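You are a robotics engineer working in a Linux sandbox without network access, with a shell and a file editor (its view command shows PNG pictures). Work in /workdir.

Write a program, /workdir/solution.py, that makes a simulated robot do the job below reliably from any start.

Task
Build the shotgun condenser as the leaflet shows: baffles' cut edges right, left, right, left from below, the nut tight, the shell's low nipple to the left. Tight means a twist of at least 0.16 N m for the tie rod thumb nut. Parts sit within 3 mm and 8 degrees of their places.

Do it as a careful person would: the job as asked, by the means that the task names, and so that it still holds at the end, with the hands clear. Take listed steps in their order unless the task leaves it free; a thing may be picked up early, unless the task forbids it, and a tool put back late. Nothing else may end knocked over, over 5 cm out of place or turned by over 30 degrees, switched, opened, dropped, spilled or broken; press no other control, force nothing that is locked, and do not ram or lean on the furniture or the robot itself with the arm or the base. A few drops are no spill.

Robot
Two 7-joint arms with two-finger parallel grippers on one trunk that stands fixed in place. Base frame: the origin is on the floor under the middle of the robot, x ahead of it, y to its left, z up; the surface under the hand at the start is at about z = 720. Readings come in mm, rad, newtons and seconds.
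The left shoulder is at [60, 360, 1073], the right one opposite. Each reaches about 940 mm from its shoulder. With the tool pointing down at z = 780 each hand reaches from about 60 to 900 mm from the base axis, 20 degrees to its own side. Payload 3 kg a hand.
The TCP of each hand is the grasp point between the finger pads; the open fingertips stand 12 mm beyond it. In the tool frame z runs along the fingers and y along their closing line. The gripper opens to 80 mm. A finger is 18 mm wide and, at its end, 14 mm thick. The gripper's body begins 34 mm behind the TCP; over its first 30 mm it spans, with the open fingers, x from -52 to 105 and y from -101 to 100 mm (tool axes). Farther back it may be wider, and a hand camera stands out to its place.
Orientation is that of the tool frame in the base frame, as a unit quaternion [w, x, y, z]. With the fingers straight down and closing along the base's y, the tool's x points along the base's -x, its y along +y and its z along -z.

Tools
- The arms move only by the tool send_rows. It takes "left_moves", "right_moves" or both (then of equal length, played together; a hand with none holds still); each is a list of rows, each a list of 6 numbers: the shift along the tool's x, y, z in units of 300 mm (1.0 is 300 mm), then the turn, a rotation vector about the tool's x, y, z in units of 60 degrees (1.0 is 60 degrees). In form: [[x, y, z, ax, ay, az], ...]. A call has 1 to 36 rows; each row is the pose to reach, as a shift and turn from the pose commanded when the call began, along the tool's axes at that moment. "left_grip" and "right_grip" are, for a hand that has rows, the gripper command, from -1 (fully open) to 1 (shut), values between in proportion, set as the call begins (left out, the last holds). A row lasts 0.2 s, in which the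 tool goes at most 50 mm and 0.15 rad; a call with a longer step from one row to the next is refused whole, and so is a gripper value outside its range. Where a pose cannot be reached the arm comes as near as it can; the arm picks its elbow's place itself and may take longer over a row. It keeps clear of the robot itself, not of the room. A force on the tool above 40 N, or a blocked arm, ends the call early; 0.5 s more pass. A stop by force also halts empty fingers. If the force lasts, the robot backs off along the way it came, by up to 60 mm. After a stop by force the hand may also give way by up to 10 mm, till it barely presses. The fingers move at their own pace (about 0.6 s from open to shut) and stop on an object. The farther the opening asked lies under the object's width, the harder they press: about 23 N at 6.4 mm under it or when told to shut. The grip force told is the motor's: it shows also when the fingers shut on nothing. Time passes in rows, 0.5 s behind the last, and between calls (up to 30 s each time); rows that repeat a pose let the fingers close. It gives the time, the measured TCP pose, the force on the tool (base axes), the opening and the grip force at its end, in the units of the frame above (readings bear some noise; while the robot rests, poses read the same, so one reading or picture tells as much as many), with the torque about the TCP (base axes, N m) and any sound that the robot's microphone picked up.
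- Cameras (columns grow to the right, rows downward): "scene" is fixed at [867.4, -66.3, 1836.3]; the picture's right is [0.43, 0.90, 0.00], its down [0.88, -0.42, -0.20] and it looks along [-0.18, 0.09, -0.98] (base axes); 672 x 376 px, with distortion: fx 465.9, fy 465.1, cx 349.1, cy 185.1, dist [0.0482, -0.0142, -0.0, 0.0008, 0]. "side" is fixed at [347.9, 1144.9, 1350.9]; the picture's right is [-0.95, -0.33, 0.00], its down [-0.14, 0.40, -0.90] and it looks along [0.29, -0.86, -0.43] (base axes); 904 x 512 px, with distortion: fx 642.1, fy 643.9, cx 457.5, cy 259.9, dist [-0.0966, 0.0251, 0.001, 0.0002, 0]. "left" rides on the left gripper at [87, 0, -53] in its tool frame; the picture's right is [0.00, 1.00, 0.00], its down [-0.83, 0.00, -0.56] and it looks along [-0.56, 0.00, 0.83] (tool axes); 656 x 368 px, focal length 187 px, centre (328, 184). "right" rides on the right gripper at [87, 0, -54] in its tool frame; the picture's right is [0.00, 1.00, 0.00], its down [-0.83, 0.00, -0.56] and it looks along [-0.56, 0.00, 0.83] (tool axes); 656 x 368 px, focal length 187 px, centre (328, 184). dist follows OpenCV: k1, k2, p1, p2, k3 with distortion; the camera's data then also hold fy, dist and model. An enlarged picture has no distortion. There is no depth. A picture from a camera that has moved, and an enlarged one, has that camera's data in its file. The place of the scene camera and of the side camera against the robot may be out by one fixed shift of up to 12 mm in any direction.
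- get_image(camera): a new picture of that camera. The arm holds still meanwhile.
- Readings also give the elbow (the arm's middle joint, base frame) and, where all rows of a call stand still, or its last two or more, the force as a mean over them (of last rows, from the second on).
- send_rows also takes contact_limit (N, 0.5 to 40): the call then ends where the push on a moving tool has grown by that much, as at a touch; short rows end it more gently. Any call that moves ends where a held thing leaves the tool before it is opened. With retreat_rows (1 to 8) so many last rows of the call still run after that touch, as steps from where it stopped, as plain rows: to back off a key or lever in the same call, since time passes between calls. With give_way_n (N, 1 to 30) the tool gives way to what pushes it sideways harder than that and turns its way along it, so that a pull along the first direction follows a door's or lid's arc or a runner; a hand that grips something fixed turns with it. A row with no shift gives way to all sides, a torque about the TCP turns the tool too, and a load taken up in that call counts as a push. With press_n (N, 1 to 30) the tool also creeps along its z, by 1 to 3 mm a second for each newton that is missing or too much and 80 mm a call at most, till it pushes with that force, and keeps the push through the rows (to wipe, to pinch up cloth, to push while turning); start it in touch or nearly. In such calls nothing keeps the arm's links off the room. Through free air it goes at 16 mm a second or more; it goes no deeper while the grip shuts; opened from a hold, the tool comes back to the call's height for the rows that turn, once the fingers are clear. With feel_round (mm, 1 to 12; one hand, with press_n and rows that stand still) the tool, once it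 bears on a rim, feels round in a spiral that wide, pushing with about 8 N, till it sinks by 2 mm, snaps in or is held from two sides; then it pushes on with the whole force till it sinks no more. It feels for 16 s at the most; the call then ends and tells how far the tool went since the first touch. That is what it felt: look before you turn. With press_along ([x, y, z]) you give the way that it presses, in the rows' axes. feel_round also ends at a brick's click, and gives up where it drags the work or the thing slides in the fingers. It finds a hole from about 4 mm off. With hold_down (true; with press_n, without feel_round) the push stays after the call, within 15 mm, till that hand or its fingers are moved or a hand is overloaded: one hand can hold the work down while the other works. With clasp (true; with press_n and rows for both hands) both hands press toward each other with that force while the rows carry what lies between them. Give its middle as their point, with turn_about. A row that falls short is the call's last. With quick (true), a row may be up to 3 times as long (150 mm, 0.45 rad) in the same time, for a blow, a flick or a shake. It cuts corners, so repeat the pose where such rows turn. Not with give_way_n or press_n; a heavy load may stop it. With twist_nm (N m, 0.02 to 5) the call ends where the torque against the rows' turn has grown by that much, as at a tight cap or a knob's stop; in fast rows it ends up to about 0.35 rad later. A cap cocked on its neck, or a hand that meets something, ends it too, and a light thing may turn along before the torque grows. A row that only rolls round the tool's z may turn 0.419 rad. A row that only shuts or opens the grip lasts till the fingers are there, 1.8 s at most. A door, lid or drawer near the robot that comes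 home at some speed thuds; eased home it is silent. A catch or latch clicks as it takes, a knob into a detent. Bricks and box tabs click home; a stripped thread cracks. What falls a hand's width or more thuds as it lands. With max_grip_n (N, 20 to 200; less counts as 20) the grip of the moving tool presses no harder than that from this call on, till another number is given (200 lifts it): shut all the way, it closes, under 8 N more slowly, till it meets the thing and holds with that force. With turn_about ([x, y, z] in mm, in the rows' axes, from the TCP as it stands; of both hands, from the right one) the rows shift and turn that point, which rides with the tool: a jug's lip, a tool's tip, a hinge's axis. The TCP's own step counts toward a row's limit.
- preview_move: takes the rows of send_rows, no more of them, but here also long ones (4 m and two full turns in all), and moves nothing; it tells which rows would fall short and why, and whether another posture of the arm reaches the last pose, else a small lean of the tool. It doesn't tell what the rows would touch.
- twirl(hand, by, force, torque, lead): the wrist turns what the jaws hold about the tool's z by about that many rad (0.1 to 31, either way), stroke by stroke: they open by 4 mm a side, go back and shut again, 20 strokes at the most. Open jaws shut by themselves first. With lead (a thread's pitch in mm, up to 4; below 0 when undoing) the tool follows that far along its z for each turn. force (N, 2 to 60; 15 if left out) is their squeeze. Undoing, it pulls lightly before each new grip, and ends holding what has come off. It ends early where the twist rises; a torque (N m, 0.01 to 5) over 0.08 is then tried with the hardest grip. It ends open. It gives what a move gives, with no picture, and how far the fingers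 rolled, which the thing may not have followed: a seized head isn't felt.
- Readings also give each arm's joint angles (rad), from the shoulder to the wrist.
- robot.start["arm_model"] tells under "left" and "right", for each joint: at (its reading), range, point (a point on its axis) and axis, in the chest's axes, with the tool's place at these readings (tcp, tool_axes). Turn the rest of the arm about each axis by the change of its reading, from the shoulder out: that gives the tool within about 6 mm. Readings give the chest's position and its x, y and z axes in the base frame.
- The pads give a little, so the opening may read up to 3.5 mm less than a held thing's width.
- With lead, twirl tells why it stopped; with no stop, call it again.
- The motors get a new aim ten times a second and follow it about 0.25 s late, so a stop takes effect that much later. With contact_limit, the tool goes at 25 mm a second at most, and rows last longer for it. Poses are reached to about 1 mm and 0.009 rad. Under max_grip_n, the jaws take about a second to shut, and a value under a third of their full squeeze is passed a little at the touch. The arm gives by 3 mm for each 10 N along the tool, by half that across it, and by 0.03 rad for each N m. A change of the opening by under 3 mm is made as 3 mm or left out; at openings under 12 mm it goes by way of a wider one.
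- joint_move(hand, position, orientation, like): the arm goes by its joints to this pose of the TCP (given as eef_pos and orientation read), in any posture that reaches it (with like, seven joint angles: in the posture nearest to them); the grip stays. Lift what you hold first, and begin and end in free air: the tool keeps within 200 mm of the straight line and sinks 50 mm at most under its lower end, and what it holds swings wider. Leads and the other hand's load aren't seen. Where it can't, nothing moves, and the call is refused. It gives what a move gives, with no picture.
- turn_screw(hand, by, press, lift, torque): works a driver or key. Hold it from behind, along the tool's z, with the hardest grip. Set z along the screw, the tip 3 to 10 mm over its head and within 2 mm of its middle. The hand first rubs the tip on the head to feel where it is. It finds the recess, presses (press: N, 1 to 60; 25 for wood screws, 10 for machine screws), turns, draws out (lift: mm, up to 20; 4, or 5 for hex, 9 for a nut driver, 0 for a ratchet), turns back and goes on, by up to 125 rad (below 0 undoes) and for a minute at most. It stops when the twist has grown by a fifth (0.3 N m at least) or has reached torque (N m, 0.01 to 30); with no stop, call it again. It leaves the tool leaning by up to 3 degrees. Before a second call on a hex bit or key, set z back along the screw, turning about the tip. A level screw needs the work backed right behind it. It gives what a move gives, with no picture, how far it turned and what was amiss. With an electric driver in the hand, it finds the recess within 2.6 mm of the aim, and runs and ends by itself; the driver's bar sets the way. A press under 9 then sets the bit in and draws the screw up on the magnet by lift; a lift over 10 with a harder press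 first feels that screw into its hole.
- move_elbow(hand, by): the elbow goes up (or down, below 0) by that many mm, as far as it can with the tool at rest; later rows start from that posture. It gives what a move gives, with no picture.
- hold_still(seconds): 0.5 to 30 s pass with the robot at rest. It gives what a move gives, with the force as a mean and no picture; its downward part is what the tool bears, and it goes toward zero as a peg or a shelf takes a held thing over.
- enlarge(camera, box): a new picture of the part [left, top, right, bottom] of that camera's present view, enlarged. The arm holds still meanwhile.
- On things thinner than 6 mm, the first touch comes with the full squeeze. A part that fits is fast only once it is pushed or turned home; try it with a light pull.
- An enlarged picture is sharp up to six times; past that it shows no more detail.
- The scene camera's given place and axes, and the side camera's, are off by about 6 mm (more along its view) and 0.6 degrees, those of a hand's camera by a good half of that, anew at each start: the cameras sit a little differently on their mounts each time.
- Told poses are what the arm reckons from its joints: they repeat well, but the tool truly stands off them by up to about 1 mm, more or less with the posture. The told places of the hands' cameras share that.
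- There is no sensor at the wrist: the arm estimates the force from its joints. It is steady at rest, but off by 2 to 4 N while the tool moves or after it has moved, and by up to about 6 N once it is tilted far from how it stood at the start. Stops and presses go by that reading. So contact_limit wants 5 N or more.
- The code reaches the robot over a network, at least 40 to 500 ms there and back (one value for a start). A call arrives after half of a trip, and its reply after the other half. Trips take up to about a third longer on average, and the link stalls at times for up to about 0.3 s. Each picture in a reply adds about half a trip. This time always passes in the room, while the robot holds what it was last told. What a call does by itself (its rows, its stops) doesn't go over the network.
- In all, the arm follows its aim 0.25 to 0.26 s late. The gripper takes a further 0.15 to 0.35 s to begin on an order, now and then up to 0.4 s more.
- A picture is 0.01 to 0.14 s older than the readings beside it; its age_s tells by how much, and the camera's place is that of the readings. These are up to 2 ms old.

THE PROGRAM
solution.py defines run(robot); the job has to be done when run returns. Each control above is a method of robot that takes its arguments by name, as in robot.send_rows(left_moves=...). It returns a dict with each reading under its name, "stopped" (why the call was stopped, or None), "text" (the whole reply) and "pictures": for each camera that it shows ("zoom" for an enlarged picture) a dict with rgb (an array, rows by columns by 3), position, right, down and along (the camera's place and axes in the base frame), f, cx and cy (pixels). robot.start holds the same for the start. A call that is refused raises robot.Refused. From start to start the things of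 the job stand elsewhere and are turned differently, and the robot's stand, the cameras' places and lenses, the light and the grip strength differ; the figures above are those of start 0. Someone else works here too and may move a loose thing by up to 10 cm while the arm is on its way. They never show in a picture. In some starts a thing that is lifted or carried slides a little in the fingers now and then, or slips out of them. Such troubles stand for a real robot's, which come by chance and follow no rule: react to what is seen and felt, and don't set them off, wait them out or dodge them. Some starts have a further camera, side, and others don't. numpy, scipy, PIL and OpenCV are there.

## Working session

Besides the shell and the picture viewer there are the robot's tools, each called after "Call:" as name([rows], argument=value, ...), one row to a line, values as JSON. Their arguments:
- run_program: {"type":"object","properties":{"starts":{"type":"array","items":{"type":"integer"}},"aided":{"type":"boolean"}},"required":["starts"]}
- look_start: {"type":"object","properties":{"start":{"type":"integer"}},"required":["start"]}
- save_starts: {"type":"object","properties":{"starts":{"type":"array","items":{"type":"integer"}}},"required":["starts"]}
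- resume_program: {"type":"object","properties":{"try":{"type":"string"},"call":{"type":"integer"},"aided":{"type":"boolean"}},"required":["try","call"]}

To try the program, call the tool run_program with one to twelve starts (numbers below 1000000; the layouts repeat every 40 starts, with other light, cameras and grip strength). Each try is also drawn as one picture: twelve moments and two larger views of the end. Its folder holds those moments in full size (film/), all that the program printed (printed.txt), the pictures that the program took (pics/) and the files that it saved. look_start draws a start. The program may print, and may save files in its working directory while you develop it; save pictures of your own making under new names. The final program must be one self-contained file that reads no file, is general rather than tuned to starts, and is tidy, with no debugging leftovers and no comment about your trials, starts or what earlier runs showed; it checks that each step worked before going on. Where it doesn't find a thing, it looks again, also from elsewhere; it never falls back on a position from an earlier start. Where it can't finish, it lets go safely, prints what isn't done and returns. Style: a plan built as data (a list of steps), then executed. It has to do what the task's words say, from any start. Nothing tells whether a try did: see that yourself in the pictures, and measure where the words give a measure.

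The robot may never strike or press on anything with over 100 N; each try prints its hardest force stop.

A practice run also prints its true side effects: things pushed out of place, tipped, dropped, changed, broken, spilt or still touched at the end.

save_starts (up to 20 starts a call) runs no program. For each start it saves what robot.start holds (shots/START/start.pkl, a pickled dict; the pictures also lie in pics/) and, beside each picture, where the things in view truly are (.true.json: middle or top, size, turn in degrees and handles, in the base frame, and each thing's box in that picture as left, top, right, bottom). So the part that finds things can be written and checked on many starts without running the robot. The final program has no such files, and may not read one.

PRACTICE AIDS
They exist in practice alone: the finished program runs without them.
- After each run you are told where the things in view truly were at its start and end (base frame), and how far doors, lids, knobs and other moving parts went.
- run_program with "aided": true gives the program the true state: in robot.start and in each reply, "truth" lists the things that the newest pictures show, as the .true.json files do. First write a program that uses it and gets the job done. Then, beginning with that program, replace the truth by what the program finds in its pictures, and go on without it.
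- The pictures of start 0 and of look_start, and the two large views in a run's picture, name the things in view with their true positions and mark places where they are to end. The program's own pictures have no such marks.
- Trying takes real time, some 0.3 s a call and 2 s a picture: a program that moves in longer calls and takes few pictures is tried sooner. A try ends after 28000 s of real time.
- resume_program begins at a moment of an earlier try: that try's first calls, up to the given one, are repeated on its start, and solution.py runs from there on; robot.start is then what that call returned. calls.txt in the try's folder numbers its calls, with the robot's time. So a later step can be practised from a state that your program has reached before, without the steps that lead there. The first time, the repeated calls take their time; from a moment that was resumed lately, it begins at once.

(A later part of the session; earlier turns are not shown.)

```bash
cd /workdir && ls && wc -l src/*.py && cat src/70_work.py
```

```text
bak
build.py
cam5.npy
cases.pkl
dev.py
dims.py
e1.py
e2.py
e3.py
e4.py
ed.py
ev0.pkl
ev1.pkl
g1.py
g2.py
g3.py
g4.py
geo.py
lint.py
montage.py
nn.sh
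o1.txt
o2.txt
out0.pkl
out1.pkl
ov.py
p1.py
pics
runs
shots
show.py
solution.py
src
start0
t1.py
t10.py
t11.py
t12.py
t13.py
t14.py
t15.py
t16.py
t17.py
t18.py
t19.py
t2.py
t20.py
t21.py
t22.py
t23.py
t24.py
t25.py
t26.py
t27.py
t28.py
t29.py
t3.py
t30.py
t31.py
t32.py
t33.py
t34.py
t35.py
t36.py
t37.py
t38.py
t39.py
t4.py
t40.py
t41.py
t42.py
t5.py
t6.py
t7.py
t8.py
t9.py
tr.py
v
x5.npy
   251 src/10_geometry.py
   246 src/20_kit.py
   196 src/30_vision.py
   172 src/35_finding.py
   179 src/40_hand.py
   286 src/50_holds.py
   251 src/60_bench.py
   307 src/70_work.py
   163 src/80_plan.py
    59 src/base0.py
    77 src/dev_log.py
    28 src/exp_survey.py
  2215 total
# ---------------------------------------------------------------- taking parts and putting them on

LOOK_HEIGHT, HOVER, OVERTRAVEL, TOUCH, PUSH = 45.0, 7.0, 2.5, 8.0, 12.0
SEAT_TOLERANCE = (2.2, 5.0)
COLLAR = Shape.circle(42, 20, 12)[0]
FREE_PLACES = [(-125, y) for y in (-120, 120, 0, -230, 230)] + [(30, -140), (45, 135)]
UPRIGHT_STANDS, LYING_STANDS = ([Stand(shift(*place), lying) for place in FREE_PLACES] for lying in (False, True))


def destinations(seat):
    """Where a part may be put, the best first."""
    return ([[seat]] if seat else []) + [UPRIGHT_STANDS, LYING_STANDS]


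class Work(Bench):
    """The handling of single parts."""

    def choose(self, parts, seat, side):
        """The handiest of the parts and the way to carry it: to its seat, or else to where it can be taken better."""
        for targets in destinations(seat) + [[]]:
            least, best = np.inf, None
            for hand, extra in ((self.hands[side], 0), (self.hands[OTHER_SIDE[side]], 45)):
                chooser = Chooser(hand, parts[0], targets, self.room(), self.top)
                for part in parts:
                    if targets is LYING_STANDS and part.tilt < 45:
                        continue
                    others = with_parts(Shape(), [other for other in self.loose if other is not part])
                    bonus = 15 * (others.solids.distance(part.cloud) < 25)
                    way = chooser.carry if targets else chooser.grab
                    cost, carry = way(part, self.room(part).joined(self.snags), least - extra + bonus)
                    if carry:
                        least, best = cost + extra - bonus, (part, replace(carry, seat=seat))
            if best:
                note_choice(least, *best)  #dev
                return best
        return parts[0], None

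    def dislodge(self, part):
        """Looks again at a part that offers no hold; if it lies as it was thought to, pushes it into the open."""
        self.use("left" if part.middle[1] > 0 else "right")
        before, snags, self.snags = part.middle, self.snags, Shape()
        if not self.examine(part):
            self.forget(part)
            raise Mishap(f"the {part.kind.name} is no longer where it was")
        if snags.solids.members or np.linalg.norm(part.middle - before) > 4:
            return
        choosers = [Chooser(hand, part, [], Shape(), self.top) for hand in self.hands.values()]
        push = min((chooser.shove(part, self.room(part)) for chooser in choosers), key=lambda option: option[0])[1]
        if push is None:
            self.forget(part)
            raise Mishap(f"no hold on the {part.kind.name} is to be had")
        hand, first, way = push
        self.use(hand.side)
        note("SHOVE", show(part.pose), tool_angles(first), first[:3, 3], way)  #dev
        self.travel(raised(first, LOOK_HEIGHT), 0)
        if hand.move(raised(first, 8), first, feel=TOUCH):
            raise Mishap("the fingers met something on their way down")
        self.loose.remove(part)
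        hand.move(shift(*way + SHOVE_GAP * unit(way)) @ first, feel=PUSH)
        self.lost_at[part.kind] = part.middle + (hand.pose - first)[:3, 3]
        hand.move(shift(*-5 * unit(way)) @ hand.pose)
        self.rise()

    def take(self, parts, seat, side):
        """Picks up one of the parts after a last look at it, or first what lies on them."""
        free = [part for part in parts if not any(part.bears(other) for other in self.loose)]
        if not free:
            note("UNCOVER")  #dev
            return self.take([next(other for other in self.loose if parts[0].bears(other))], None, side)
        on_rod = [part for part in free if np.hypot(*part.middle[:2]) < 20]
        part, carry = self.choose(on_rod or free, seat, side)
        for looks in range(4):
            if carry is None:
                return self.dislodge(part)
            self.use(carry.hand.side)
            self.travel(raised(carry.pick, LOOK_HEIGHT), carry.opening)
            before = part.pose
            if not on_rod and not self.confirm(part):
                self.forget(part)
                raise Mishap(f"the {part.kind.name} is no longer where it was")
            if np.less(apart(before, part.pose), (2 + looks, 3 + 2 * looks)).all():
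                carry.part.pose = part.pose @ inverse(before) @ carry.part.pose
                return self.close_on(part, carry)
            part, carry = self.choose([part], seat, side)
            if carry and carry.hand is self.hand and self.is_close(raised(carry.pick, LOOK_HEIGHT)):
                return self.close_on(part, carry)
        raise Mishap(f"the pictures of the {part.kind.name} do not agree")

    def close_on(self, part, carry):
        """Goes down around the part and shuts the fingers; for a thin part, the tips feel for the ground."""
        hand, pick = self.hand, carry.pick
        thin = part.kind is BAFFLE and GROUND.solids.distance(apply(pick, finger_shape(round(carry.opening)).cloud)) < 2
        heights = (LOOK_HEIGHT - 5, 4, 3, 2, 1, 0, -1, -2, -3, -4) if thin else (LOOK_HEIGHT - 5, 4, 0)
        touched = hand.move(*[raised(pick, h) for h in heights], opening=carry.opening, feel=TOUCH)
        if thin and touched: note("floor", (hand.pose - pick)[2, 3], hand.reply[hand.side + "_force"])  #dev
        if touched and (hand.pose - pick)[2, 3] > (1.8 if thin else 3):
            self.snags = self.snags.joined(snag_shape(carry.opening), hand.pose)
            raise Mishap("the fingers met something on their way down")
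        hand.grip(0)
        note("gap", hand.gap, hand.reply[hand.side + "_finger_force"])  #dev
        if hand.gap < 1.5:
            hand.grip(carry.opening)
            self.forget(part)
            raise Mishap("the fingers closed on nothing")
        if not -3.6 < hand.gap - part.kind.width < 1.5:
            carry.drop = None
        self.loose.remove(part)
        self.carry, self.snags = carry, Shape()

    def observe(self):
        """Sees the held part, and over a seat the base with it; corrects the hold and gives the base's pose."""
        carry, target = self.carry, self.carry.drop.target
        for margin in (5, 40):
            points = around(self.held.cloud, margin)
            view = self.look(np.concatenate([points, COLLAR]) if target.final else points, tiles=3)
            score, seen = in_fingers(view, self.held, self.hand.pose)
            LOG[-1]["extra"].update(held=(seen.kind.name, seen.pose), prior=self.held.pose)  #dev
            if score > 0.42:
                break
        else:
            raise Mishap("the part is not to be seen in the fingers")
        carry.hold = inverse(seen.pose) @ self.hand.pose
        if not target.final:
            return np.eye(4)
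        base = self.base_pose(view, seen)
        if target.over_tubes and seen.pose[2, 3] > TUBE_TOP_Z + 5:
            view.blockers = seen.kind.shape.solids.at(seen.pose) + self.hand.fingers
            score, angle = bundle_twist(view, base)
            note("twist", score, angle)  #dev
            if score > 0.35:
                carry.twist = angle if abs(angle) > 2.5 else 0.0
        return base

    def base_pose(self, view, part):
        """Where the base stands against the hand in this posture."""
        blockers = view.blockers
        view.blockers = with_parts(Shape(), self.loose + self.built + [part]).solids + self.hand.fingers
        pose = refine([view], BASE, np.eye(4), (0.7, 0.7, 0.5, 0.07, 0.07, 0.15), shift(z=PLUG_Z), 2.0)
        note("base", quality([view], BASE, pose), (apply(pose, 140 * Z) - 140 * Z), rotation_of(pose))  #dev
        LOG[-1]["extra"]["assembly"] = pose  #dev
        view.blockers = blockers
        return pose

    def replan(self):
        """Chooses anew how to let go, if the part has moved in the fingers or the arm has fallen short."""
        carry, drop = self.carry, self.carry.drop
        allowed = 3 * drop.target.play, 4 + drop.target.play
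        if np.less(apart(drop.hold, carry.hold), allowed).all() and self.hand.reaches(drop.tool):
            return False
        for targets in destinations(carry.seat):
            carry.drop = Chooser(self.hand, self.held, targets, self.room(), self.top).drop(carry.hold)[1]
            if carry.drop:
                note("replan", tool_angles(carry.drop.tool), show(carry.drop.pose), carry.drop.target.final)  #dev
                return True
        raise Mishap("the part cannot be put down well as it is held")

    def align(self):
        """Brings the held part squarely over its place; gives the tool's pose for letting go."""
        carry = self.carry
        self.replan()
        self.convey(carry.drop.pose @ carry.hold)
        for _ in range(10):
            base = self.observe()
            if self.replan():
                self.convey(carry.drop.tool)
                continue
            drop, held, play = carry.drop, self.held, carry.drop.target.play
            goal = base @ turn(Z, carry.twist * drop.target.over_tubes) @ drop.pose
            hover = raised(goal, drop.run + HOVER)
            offset = (held.pose - hover)[:3, 3]
            note("miss", offset, rotation_of(held.pose @ inverse(hover)))  #dev
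            if np.hypot(*offset[:2]) < 1.5 * play and -3 < offset[2] < 10 and apart(held.pose, hover)[1] < 1.5 * play:
                return goal @ carry.hold
            self.hand.move(raised(hover @ carry.hold, max(offset[2], 6)), hover @ carry.hold, step=30)
        raise Mishap("the part does not keep still over its place")

    def still_held(self):
        """Whether a picture bears out that the part has not moved in the fingers."""
        held = self.held
        view, shape = self.look(around(held.cloud, 5), tiles=2), held.kind.body
        score = quality([view], shape, refine([view], shape, held.pose, FIRM_HOLD, self.hand.pose))
        note("still held", score)  #dev
        return score > 0.33

    def lower(self):
        """Lowers the held part onto its place, and sees that it has got there."""
        hand, carry, release = self.hand, self.carry, self.align()
        drop, target = carry.drop, carry.drop.target
        depth = OVERTRAVEL * drop.on_touch
        heights = [*np.arange(drop.run + HOVER - 2, -depth, -2.0), -depth]
        hand.move(*[raised(release, h) for h in heights], step=5, feel=PUSH)
        note("lowered", hand.pose[2, 3] - release[2, 3], hand.reply[hand.side + "_force"])  #dev
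        caught = (hand.pose - release)[2, 3] > 2.5
        if caught and target.final:
            hand.feel_in()
        if carry.twist and target.over_tubes and (hand.pose - release)[2, 3] < 2.5:
            hand.move(*[turn(Z, -carry.twist * share) @ hand.pose for share in (0.25, 0.5, 0.75, 1)])
        if not caught and (target.over_tubes or self.still_held()):
            return
        pose = inverse(self.observe()) @ self.held.pose
        offset, lean = (pose - drop.pose)[:3, 3], angle_between(pose[:3, 2], drop.pose[:3, 2])
        note("before release", offset, rotation_of(pose @ inverse(drop.pose)))  #dev
        if np.hypot(*offset[:2]) > 2.5 * target.play or offset[2] > 3 * target.play or lean > 7:
            raise Mishap("the part has not gone on")

    def let_go(self):
        """Opens the fingers and rises."""
        hand, drop, kind = self.hand, self.carry.drop, self.carry.part.kind
        hand.grip(kind.width + RELEASE_GAP)
        self.carry = None
        if drop.target.final:
            self.released = Part(kind, drop.rest)
        else:
            self.loose.append(Part(kind, drop.rest))
        self.rise()

    def rise(self):
        self.hand.move(*[raised(self.hand.pose, h) for h in (3, 8, 16, 25)])

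    def seen_on_rod(self, part, highest):
        """Where between its seat and the given height the part is seen, as (quality, pose)."""
        shape, way = part.kind.shape, highest - part.pose[2, 3]
        points = np.concatenate([around(part.cloud, 5), around(part.cloud + way * Z, 5), COLLAR])
        view = self.look(points, part, tiles=3)
        base = self.base_pose(view, part)
        poses = [base @ raised(part.pose, h) for h in np.arange(-3, way + 3)]
        best = search([view], shape, poses, np.zeros((1, 3)), 0.6, most_points=999)[0][1]
        best, spread = spun(view, Part(part.kind, best), 20).pose, (0.4, 0.4, 1.5, 1.5, 1.5, 3)
        fits = [refine([view], shape, pose, spread, reach=1.5) for pose in (base @ part.pose, best)]
        scores = [quality([view], shape, fit) for fit in fits]
        note("seat", *[f"{s:.2f}{show(inverse(base @ part.pose) @ f)}" for s, f in zip(scores, fits)])  #dev
        k = int(scores[1] > scores[0] + 0.15)
        LOG[-1]["extra"].update(held=(part.kind.name, fits[k]), prior=base @ part.pose)  #dev
        return scores[k], inverse(base) @ fits[k]

    def inspect(self, part, highest):
        """The best sight of a part that should be on its seat, from more sides if need be, as (quality, pose)."""
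        above = self.overhead(shift(z=ROD_TIP_Z) @ tool_turn(90 * round(tool_angles(self.hand.pose)[0] / 90), 8))
        others = [turn(Z, swing) @ above for swing in (90, -90, 180, 0)]
        sights = [self.seen_on_rod(part, highest)]
        for pose in [pose for pose in others if self.hand.reaches(pose)][:2]:
            if sights[-1][0] > 0.45 and np.less(apart(sights[-1][1], part.pose), SEAT_TOLERANCE).all():
                return sights[-1]
            self.travel(pose)
            sights.append(self.seen_on_rod(part, highest))
        return max(sights, key=lambda sight: sight[0])

    def check_seat(self, seat):
        """Tells whether the part that was let go has come to its seat; if not, it is loose again."""
        part = self.released
        score, pose = self.inspect(part, max(seat.releases))
        self.released = None
        amiss = np.greater([(pose - part.pose)[2, 3], apart(pose, part.pose)[1]], SEAT_TOLERANCE).any()
        if score < 0.3:
            self.lost_at[part.kind] = part.middle
            raise Mishap(f"the {part.kind.name} is not on its seat")
        if amiss and score > 0.45 and pose[2, 3] + part.kind.grips[0] > ROD_TIP_Z - 36:
            self.loose.append(Part(part.kind, pose))
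            raise Mishap(f"the {part.kind.name} does not sit right")
        if amiss: note("SEAT DOUBT")  #dev
        self.built.append(part)
        return True

    def set_aside(self):
        """Puts the held part down by feel on a free place of the mat, however it hangs in the fingers."""
        hand, room, held = self.hand, self.room(), self.held
        outline = hand_shape(round(hand.gap + 12)).joined(held.kind.shape, inverse(self.carry.hold))

        def down_at(place, swing):
            tool = shift(*place) @ turn(Z, swing) @ shift(*-held.middle) @ hand.pose
            return resting(outline, tool)

        def merit(tool):
            reached = hand.reaches(tool) and hand.reaches(self.overhead(tool))
            return 100 * reached + min(room.clearance(outline, raised(tool, 12)), 11) - turning(hand, tool) / 10

        tool = max([down_at(place, swing) for place in FREE_PLACES for swing in range(0, 360, 45)], key=merit)
        self.travel(raised(tool, 60))
        hand.move(raised(tool, 12), *[raised(tool, h) for h in range(10, -20, -2)], feel=TOUCH)
        part = self.held
        hand.grip(hand.gap + 12)
        self.carry = None
        self.loose.append(part)
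        self.rise()
        if not self.examine(part):
            self.forget(part)

    def recover(self):
        """Takes the hand up out of trouble, and notes a part that has got away."""
        hand, carry = self.hand, self.carry
        if carry:
            hand.grip(0)
            carry.mishaps += 1
            if hand.gap < 1.5:
                if carry.drop and carry.drop.target.final and np.hypot(*self.held.middle[:2]) < 25:
                    self.released = Part(carry.part.kind, carry.drop.rest)
                else:
                    self.lost_at[carry.part.kind] = self.held.middle
                self.carry = None
            elif carry.mishaps > 2 or abs(hand.gap - carry.part.kind.width) > 4:
                carry.drop = None
        tangled = hand.shortfalls > 1
        try:
            hand.move(*self.ascent(raised(self.overhead(hand.pose), 60 * tangled)))
        finally:
            if tangled:
                hand.unwind()
```

```bash
cd /workdir && cat src/60_bench.py src/80_plan.py
```

```text
# ---------------------------------------------------------------- the bench: looking and moving about

OTHER_SIDE = {"left": "right", "right": "left"}
PARKING = {"left": (380, 450, 1050), "right": (380, -450, 1050)}
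FIRST_LOOKOUTS = [(560, -150, 1060), (480, 50, 1060), (660, -300, 1060)]
AREAS = {"left": ((-25, 215), (175, 300)), "right": ((45, -275), (255, 215))}
OUTSKIRTS = [((-60, 0), (180, 150)), ((240, 0), (130, 150)), ((0, 520), (240, 130)), ((45, -560), (280, 130))]
VANTAGES = [(0, 0, 300), (30, 240, 260), (-40, -240, 260)]
CARRYING_GAP, CARRYING_STEP, LANE_X = 22.0, 30.0, (-40, 40)


def corners(middle, half, heights=(TABLE_Z, 30)):
    return np.array(list(itertools.product(*zip(np.subtract(middle, half), np.add(middle, half)), heights)), float)


def around(points, margin):
    return np.concatenate([points + margin * way for way in (X, Y, Z, -X, -Y, -Z)])


class Bench:
    """What is known of the parts, and the hand that is at work."""

    def __init__(self, robot):
        self.robot = robot
        self.hands = {side: Hand(robot, side) for side in SHOULDERS}
        self.hand = None
        self.loose, self.built = [], []
        self.carry = None           # the part in the fingers
        self.released = None        # a part let go over its seat, and not yet seen there
        self.lost_at = {}           # for each kind, where a part of it went missing
        self.snags = Shape()        # unseen things that the fingers have met
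        self.ghosts = []            # parts that were seen, but then were not there

    @property
    def top(self):
        return max([ROD_TIP_Z] + [part.cloud[:, 2].max() for part in self.built])

    def others(self, without=None):
        return [part for part in self.loose + self.built if part is not without]

    @property
    def held(self):
        return Part(self.carry.part.kind, self.hand.pose @ inverse(self.carry.hold))

    def room(self, without=None):
        return with_parts(GROUND.joined(easel_shape(self.loose)), self.others(without))

    def known(self, kind):
        return [part for part in self.loose if part.kind is kind]

    def look(self, points, without=None, tiles=1):
        return self.hand.look(points, with_parts(GROUND, self.others(without)).solids, tiles)

    def overhead(self, tool):
        load = (self.carry.part.kind, self.carry.hold) if self.carry else ()
        return overhead(tool, self.top, *load)

    def ascent(self, end):
        """Poses that take the hand straight up to the end, gently at first."""
        start = self.hand.pose
        return [raised(start, h) for h in (2, 5, 10, 18, 30) if start[2, 3] + h < end[2, 3]] + [end]

    def is_close(self, pose):
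        return np.linalg.norm((pose - self.hand.pose)[:2, 3]) < 25 and apart(self.hand.pose, pose)[1] < 10

    def travel(self, pose, opening=None):
        """Goes up, over everything, and straight down to the pose."""
        hand = self.hand
        if self.is_close(pose):
            return hand.move(pose, opening=opening)
        start, arrival = self.overhead(hand.pose), self.overhead(pose)
        way = [hand.within_reach(self.overhead(step)) for step in hand.path([start, arrival], 40, 7)[:-1]]
        return hand.move(*self.ascent(start), *way, arrival, pose, opening=opening)

    def convey(self, tool):
        """Carries the held part to above a pose: low, where there is room, and along the middle of the mat."""
        hand, room, held = self.hand, self.room(), self.held
        load = hand_shape(round(hand.gap)).joined(held.kind.shape, inverse(self.carry.hold))
        askew = np.hypot(*(held.middle - hand.pose[:3, 3])[:2]) > 15
        dangle = np.linalg.norm(held.cloud - hand.pose[:3, 3], axis=1).max() if askew else 0.0
        dangling = Shape.circle(held.kind.width / 2, -dangle, 8)[0]

        def lowest(pose):
            pose = self.overhead(resting(load, pose))
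            while True:
                spare = min(room.clearance(load, pose), room.solids.distance(dangling + pose[:3, 3])) - CARRYING_GAP
                if spare < 3:
                    return pose
                pose = raised(pose, -spare)

        start, end = hand.coordinates(hand.pose), hand.coordinates(tool)
        inward = np.clip(held.middle[0], *LANE_X) - held.middle[0]
        share = abs(inward) / (abs(inward) + np.linalg.norm(end[:2] - start[:2]) + 1)
        bend = np.r_[start[:3] + inward * X, start[3:] + share * (end - start)[3:]]
        detour = [shift(*bend[:3]) @ tool_turn(*bend[3:])] if abs(end[1] - start[1]) > 100 else []
        way = [hand.within_reach(step) for step in hand.path([hand.pose, *detour, tool], CARRYING_STEP, 7)[:-1]]
        way = [lowest(step) for step in (hand.pose, *way, tool)]
        heights = maximum_filter1d([step[2, 3] for step in way], 3, mode="nearest")
        heights = np.minimum(np.maximum.accumulate(heights), np.maximum.accumulate(heights[::-1])[::-1])
        first, *way, last = [raised(step, height - step[2, 3]) for step, height in zip(way, heights)]
        note("convey", [int(h) for h in heights])  #dev
        hand.move(*self.ascent(first), *map(hand.within_reach, way), lowest(last), step=CARRYING_STEP + 2)

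    def park(self):
        self.travel(inverse(self.hand.station) @ shift(*PARKING[self.hand.side]) @ DOWN, FULL_OPENING)

    def use(self, side):
        """Makes this the hand at work, with the other one out of the way."""
        if self.hand is not self.hands[side]:
            self.hand = self.hands[OTHER_SIDE[side]]
            self.park()
            self.hand = self.hands[side]
        if not self.hand.calibrated:
            self.calibrate()

    def find_base(self):
        """Finds the base roughly, and sets the station's frame there."""
        hand = self.hand
        for lookout in FIRST_LOOKOUTS:
            self.travel(inverse(hand.station) @ shift(*lookout) @ DOWN, FULL_OPENING)
            middle = hand.pose[:2, 3] + (120, 90)
            view = hand.look(corners(middle, (260, 260)), Solids([]))
            poses = [shift(*middle + step) for step in itertools.product((-120, 0, 120), repeat=2)]
            score, pose = search([view], BASE, poses, grid(2.5, 60, 60), 2.5, most_points=120)[0]
            note("base", score, show(hand.station @ pose))  #dev
            if score > 0.5:
                return hand.set_station(hand.station @ pose)
        raise Mishap("the base is not to be seen")

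    def calibrate(self):
        """Looks at the base from several sides, to learn where it is and how the camera sits."""
        hand, other = self.hand, self.hands[OTHER_SIDE[self.hand.side]]
        if not other.calibrated:
            self.find_base()
        heading, views = hand.heading(np.zeros(3)), []
        for yaw, pitch, back in ((65, 0, 60), (0, -30, 130), (-65, 0, 60), (0, 25, 50)):
            position = apply(turn(Z, heading), (-back - abs(yaw) / 5, -yaw / 2.5, 200))
            self.travel(self.hand.within_reach(shift(*position) @ tool_turn(heading + yaw, pitch)), FULL_OPENING)
            views.append(hand.look(corners((0, 0), (65, 95)), with_parts(Shape(), self.built).solids))
        pose, mount = calibrate(views, np.eye(4))
        note("calibrated", hand.side, show(hand.station @ pose), show(mount), quality(views, BASE, pose))  #dev
        if quality(views, BASE, pose) < 0.5:
            raise Mishap("the pictures of the base do not agree")
        hand.set_station(hand.station @ pose)
        hand.mount, hand.calibrated = mount, True
        if not other.calibrated:
            other.set_station(hand.station)

    def confirm(self, part):
        """Looks closely at a part that is thought to lie somewhere; if it is there, gives the evidence."""
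        view = self.look(around(part.cloud, 12), without=part)
        score, seen = identified(view, part)
        note("confirm", part.kind.name, score, show(part.pose), "->", show(seen.pose))  #dev
        if score < part.kind.sure:
            return None
        part.pose = seen.pose
        return score

    def examine(self, part):
        """Goes close to a part to confirm it, from a second side if need be."""
        for swing in (40, -40):
            above = self.overhead(shift(*part.middle) @ tool_turn(self.hand.heading(part.middle) + swing))
            self.travel(self.hand.within_reach(above), FULL_OPENING)
            if self.confirm(part):
                return True
        return False

    def forget(self, part):
        """Notes that a part is not where it was thought to be."""
        self.loose.remove(part)
        self.ghosts.append(part)
        self.lost_at[part.kind] = part.middle

    def is_new(self, part, score=1.0):
        """Whether a sighting is neither of a known thing nor one that has misled too often."""
        misled = sum(ghost.kind is part.kind and np.linalg.norm(ghost.middle - part.middle) < 5
                     and abs(ghost.tilt - part.tilt) < 30 for ghost in self.ghosts)
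        return (misled < (2 if score < 0.8 else 4)
                and all(np.linalg.norm(other.middle - part.middle) > 6 for other in self.others())
                and with_parts(BASE, self.others()).solids.distance(part.middle[None]) > 0.5)

    def sightings(self, kind, middle, half):
        """Parts of a kind that seem to lie in an area, the upright ones first, as (evidence, part)."""
        cells, size = pieces(middle, half, np.multiply(kind.tolerance, (55, 95)))
        views = [self.look(corners(cell, size + 5 + kind.height / 3)) for cell in cells]
        for tilts in (list(kind.attitudes)[:1], list(kind.attitudes)[1:]):
            found = []
            for view, cell in zip(views, cells):
                view.blockers += with_parts(Shape(), self.known(kind)).solids
                found += [match for match in leads(view, kind, cell, size, tilts) if match[0] > 0.38]
            found.sort(key=lambda match: -match[0])
            note("leads", kind.name, tilts, [(round(a, 2), p.middle.round().astype(int).tolist()) for a, p in found[:8]])  #dev
            for _, part in found[:8]:
                if self.is_new(part) and (score := self.confirm(part)) and self.is_new(part, score):
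                    yield score, part

    def overlook(self, middle, half, vantage):
        """Takes a hand to a vantage over an area."""
        if self.hand is None or abs(middle[1]) > 150:
            self.use("left" if middle[1] > 0 else "right")
        lookout = shift(middle[0] - half[0] + 150, middle[1]) @ shift(*vantage) @ DOWN
        self.travel(self.hand.within_reach(lookout), FULL_OPENING)

    def scan(self, kind, wanted, area, vantage, beyond_doubt=1.0):
        """Looks over an area, from a vantage, till the wanted number of parts of a kind is known."""
        middle, half = np.array(area, float)
        self.overlook(middle, half, vantage)
        for home in kind.homes:
            part = Part(kind, home)
            if (abs(part.middle[:2] - middle) < half).all() and self.is_new(part):
                self.loose += [part] if (score := self.confirm(part)) and self.is_new(part, score) else []
        doubtful, sightings = [], self.sightings(kind, middle, half)
        while len(self.known(kind)) < wanted and (sighting := next(sightings, None)):
            if sighting[0] > beyond_doubt:
                self.loose.append(sighting[1])
            else:
                doubtful.append(sighting)
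        for _, part in sorted(doubtful, key=lambda sighting: -sighting[0])[:4]:
            if len(self.known(kind)) < wanted and self.is_new(part):
                (self.loose if self.examine(part) and self.is_new(part) else self.ghosts).append(part)

    def review(self, area):
        """Looks again at the parts in an area, and for those of them that a falling part has struck."""
        middle, half = np.array(area, float)
        self.overlook(middle, half, VANTAGES[0])
        near = [part for part in self.loose if (abs(part.middle[:2] - middle) < half).all()]
        moved = [part for part in near if not self.confirm(part)]
        counts = {part.kind: len(self.known(part.kind)) for part in moved}
        self.loose = [part for part in self.loose if part not in moved]
        note("REVIEW moved", [part.kind.name for part in moved])  #dev
        for kind in sorted(counts, key=lambda kind: -kind.width):
            self.scan(kind, counts[kind], area, VANTAGES[0])

    def find(self, kind, wanted, side):
        """Looks for parts of a kind where one went missing and on their side; longer if none is known."""
        places, lost = [(AREAS[side], vantage) for vantage in VANTAGES], self.lost_at.pop(kind, None)
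        if lost is not None:
            near = [((lost[:2], (150, 150)), vantage) for vantage in VANTAGES]
            places = near[:2] + places[:1] + near[2:] + places[1:]
        for k, (area, vantage) in enumerate(places):
            if len(self.known(kind)) >= (wanted if k < 3 else 1):
                return
            if k == 1:
                self.review(area)
            self.scan(kind, wanted, area, vantage)

    def comb(self, kind, side):
        """Looks for a part of a kind everywhere else."""
        for vantage, area in itertools.product(VANTAGES, OUTSKIRTS + [AREAS[OTHER_SIDE[side]]]):
            if not self.known(kind):
                self.scan(kind, 1, area, vantage)
# ---------------------------------------------------------------- the plan

PATIENCE, VAIN_SEARCH = 20, 10
CONE_OVERLAP = 15.8
THREAD_PITCH, THREAD_RUN, NUT_TORQUE, MOST_NUT_TORQUE = 0.8, 5.5, 0.25, 0.6


@dataclass(eq=False)
class Step:
    name: str
    action: str
    side: str
    kind: Kind = None
    seat: Seat = None


def build_plan():
    """The leaflet's steps, in its order."""
    plan = [Step("look over the right side", "survey", "right"), Step("look over the left side", "survey", "left")]
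    for k, hole in enumerate(HOLES, 1):
        seat = Seat(shift(*hole, SEAT_Z), PLUG_Z, (SEAT_Z, SEAT_Z + 3, SEAT_Z + 6), steepest=90)
        plan.append(Step(f"tube {k}", "fit", "left", TUBE, seat))
    height = PLUG_Z
    for k, cut in enumerate(("right", "left", "right", "left", None), 1):
        releases = (ROD_TIP_Z - 11, ROD_TIP_Z - 8, ROD_TIP_Z - 6)
        seat = Seat(shift(z=height), ROD_TIP_Z, releases, yaws=(0, 90, 180, 270))
        plan.append(Step(f"spacer {k}", "fit", "left", SPACER, seat))
        height += SPACER_HEIGHT
        if cut:
            pose = shift(z=height) @ turn(Z, 0 if cut == "left" else 180)
            seat = Seat(pose, ROD_TIP_Z, (TUBE_TOP_Z - 14, TUBE_TOP_Z - 9), over_tubes=True)
            plan.append(Step(f"baffle {k}, cut edge {cut}", "fit", "left", BAFFLE, seat))
            height += BAFFLE_THICKNESS
    plan.append(Step("tube sheet", "fit", "right", SHEET, Seat(shift(z=height), ROD_TIP_Z, (height,), over_tubes=True)))
    height += SHEET_THICKNESS
    start = height + THREAD_RUN
    plan.append(Step("thumb nut on the rod", "fit", "right", NUT, Seat(shift(z=start - 0.3), ROD_TIP_Z, (start,))))
    plan.append(Step("thumb nut tight", "tighten", "right", seat=Seat(shift(z=height), ROD_TIP_Z, (start,))))
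    seat = Seat(shift(z=SEAT_Z), ROD_TIP_Z - 9, (SEAT_Z,), steepest=28)
    plan.append(Step("shell, low nipple left", "fit", "right", SHELL, seat))
    height = SEAT_Z + SHELL_LENGTH - CONE_OVERLAP
    plan.append(Step("cone", "fit", "right", CONE, Seat(shift(z=height), ROD_TIP_Z, (height,), steepest=28)))
    return plan


class Job(Work):
    """Carries out a plan. Each action tells whether its step is done."""

    def __init__(self, robot, plan):
        super().__init__(robot)
        self.to_do = list(plan)
        self.troubled, self.patience = False, PATIENCE

    def needed(self, kind):
        return sum(step.kind is kind for step in self.to_do)

    def survey(self, step):
        self.use(step.side)
        kinds = {later.kind for later in self.to_do if later.kind and later.side == step.side}
        for vantage in VANTAGES:
            for kind in sorted(kinds, key=lambda kind: (-len(kind.homes), -kind.height)):
                if len(self.known(kind)) < self.needed(kind):
                    self.scan(kind, self.needed(kind), AREAS[step.side], vantage, beyond_doubt=0.75)
        return True

    def fetch(self, step):
        """Finds and takes a part for the step, or else one that may hide it."""
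        kind = step.kind
        if kind in self.lost_at or not self.known(kind):
            self.find(kind, self.needed(kind), step.side)
        propped = max((part for part in self.loose if part.is_propped), key=lambda part: part.middle[2], default=None)
        if propped and not self.known(kind):
            self.lost_at[kind] = propped.middle
            note("PROPPED")  #dev
            return self.take([propped], None, step.side)
        self.comb(kind, step.side)
        if not self.known(kind):
            self.ghosts, self.patience = [], self.patience - VAIN_SEARCH
            raise Mishap(f"no {kind.name} is to be seen")
        return self.take(self.known(kind), step.seat, step.side)

    def fit(self, step):
        if not self.carry and not self.released:
            self.fetch(step)
            inject(self, step)  #dev
        if self.carry and self.carry.drop:
            self.lower()
            self.let_go()
        elif self.carry:
            self.set_aside()
        return self.released is not None and self.check_seat(step.seat)

    def over_nut(self, side):
        """Takes a hand over the nut, as upright as its reach allows; gives the tool's turn."""
        for lean, hand in itertools.product(range(7), (self.hands[side], self.hands[OTHER_SIDE[side]])):
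            attitude = tool_turn(hand.heading(np.zeros(3)), lean)
            above = self.overhead(shift(z=ROD_TIP_Z) @ attitude)
            if hand.reaches(above):
                self.use(hand.side)
                self.travel(above, NUT.width + 12)
                return attitude
        raise Mishap("the nut is out of reach")

    def tighten(self, step):
        """Runs the nut down its thread, tries its twist and sees that it bears on the tube sheet."""
        nut = self.built[-1]
        attitude, hand = self.over_nut(step.side), self.hand
        nut.pose = step.seat.pose
        view = self.look(np.concatenate([around(nut.cloud, 12), COLLAR]), nut, tiles=3)
        tool = self.base_pose(view, nut) @ raised(nut.pose, NUT.grips[0]) @ attitude @ shift(z=-7.5)
        if hand.move(raised(tool, 22), raised(tool, 4), tool, feel=TOUCH):
            raise Mishap("the fingers met something on their way down")
        stops = 0
        for _ in range(5):
            stops += hand.twirl(NUT_TORQUE, THREAD_PITCH)
            hand.move(tool, opening=NUT.width + 12)
            if stops == 2:
                break
        hand.grip(0)
        hand.roll(90, MOST_NUT_TORQUE)
        hand.grip(NUT.width + 12)
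        self.rise()
        score, pose = self.inspect(nut, max(step.seat.releases))
        if score < 0.3 or (pose - nut.pose)[2, 3] > 1.2 or not stops:
            raise Mishap("the nut is not tight on the tube sheet")
        return True

    def withdraw(self, step):
        """Puts down whatever is still held and takes the hand away."""
        if self.carry:
            self.set_aside()
        self.park()
        return True

    def perform(self, step):
        """Tries a step till it is done, or too often."""
        self.patience = PATIENCE
        while self.patience > 0:
            self.patience -= 1
            try:
                if self.troubled:
                    self.recover()
                    self.troubled = False
                if getattr(self, step.action)(step):
                    return True
            except (Mishap, self.robot.Refused) as mishap:
                print(f"{step.name}: {mishap}")
                note("MISHAP", mishap)  #dev
                self.troubled = True
        return False


def run(robot):
    robot = Spy(robot)  #dev
    job = Job(robot, build_plan())
    prepare(job)  #dev
    while job.to_do:
        note("STEP", job.to_do[0].name); TAG[0] = job.to_do[0].name; save_state(job)  #dev
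        if not job.perform(job.to_do[0]):
            break
        job.to_do.pop(0)
    job.perform(Step("hands clear", "withdraw", job.hand.side))
    print("Not done: " + ", ".join(step.name for step in job.to_do) if job.to_do else "Done.")
```

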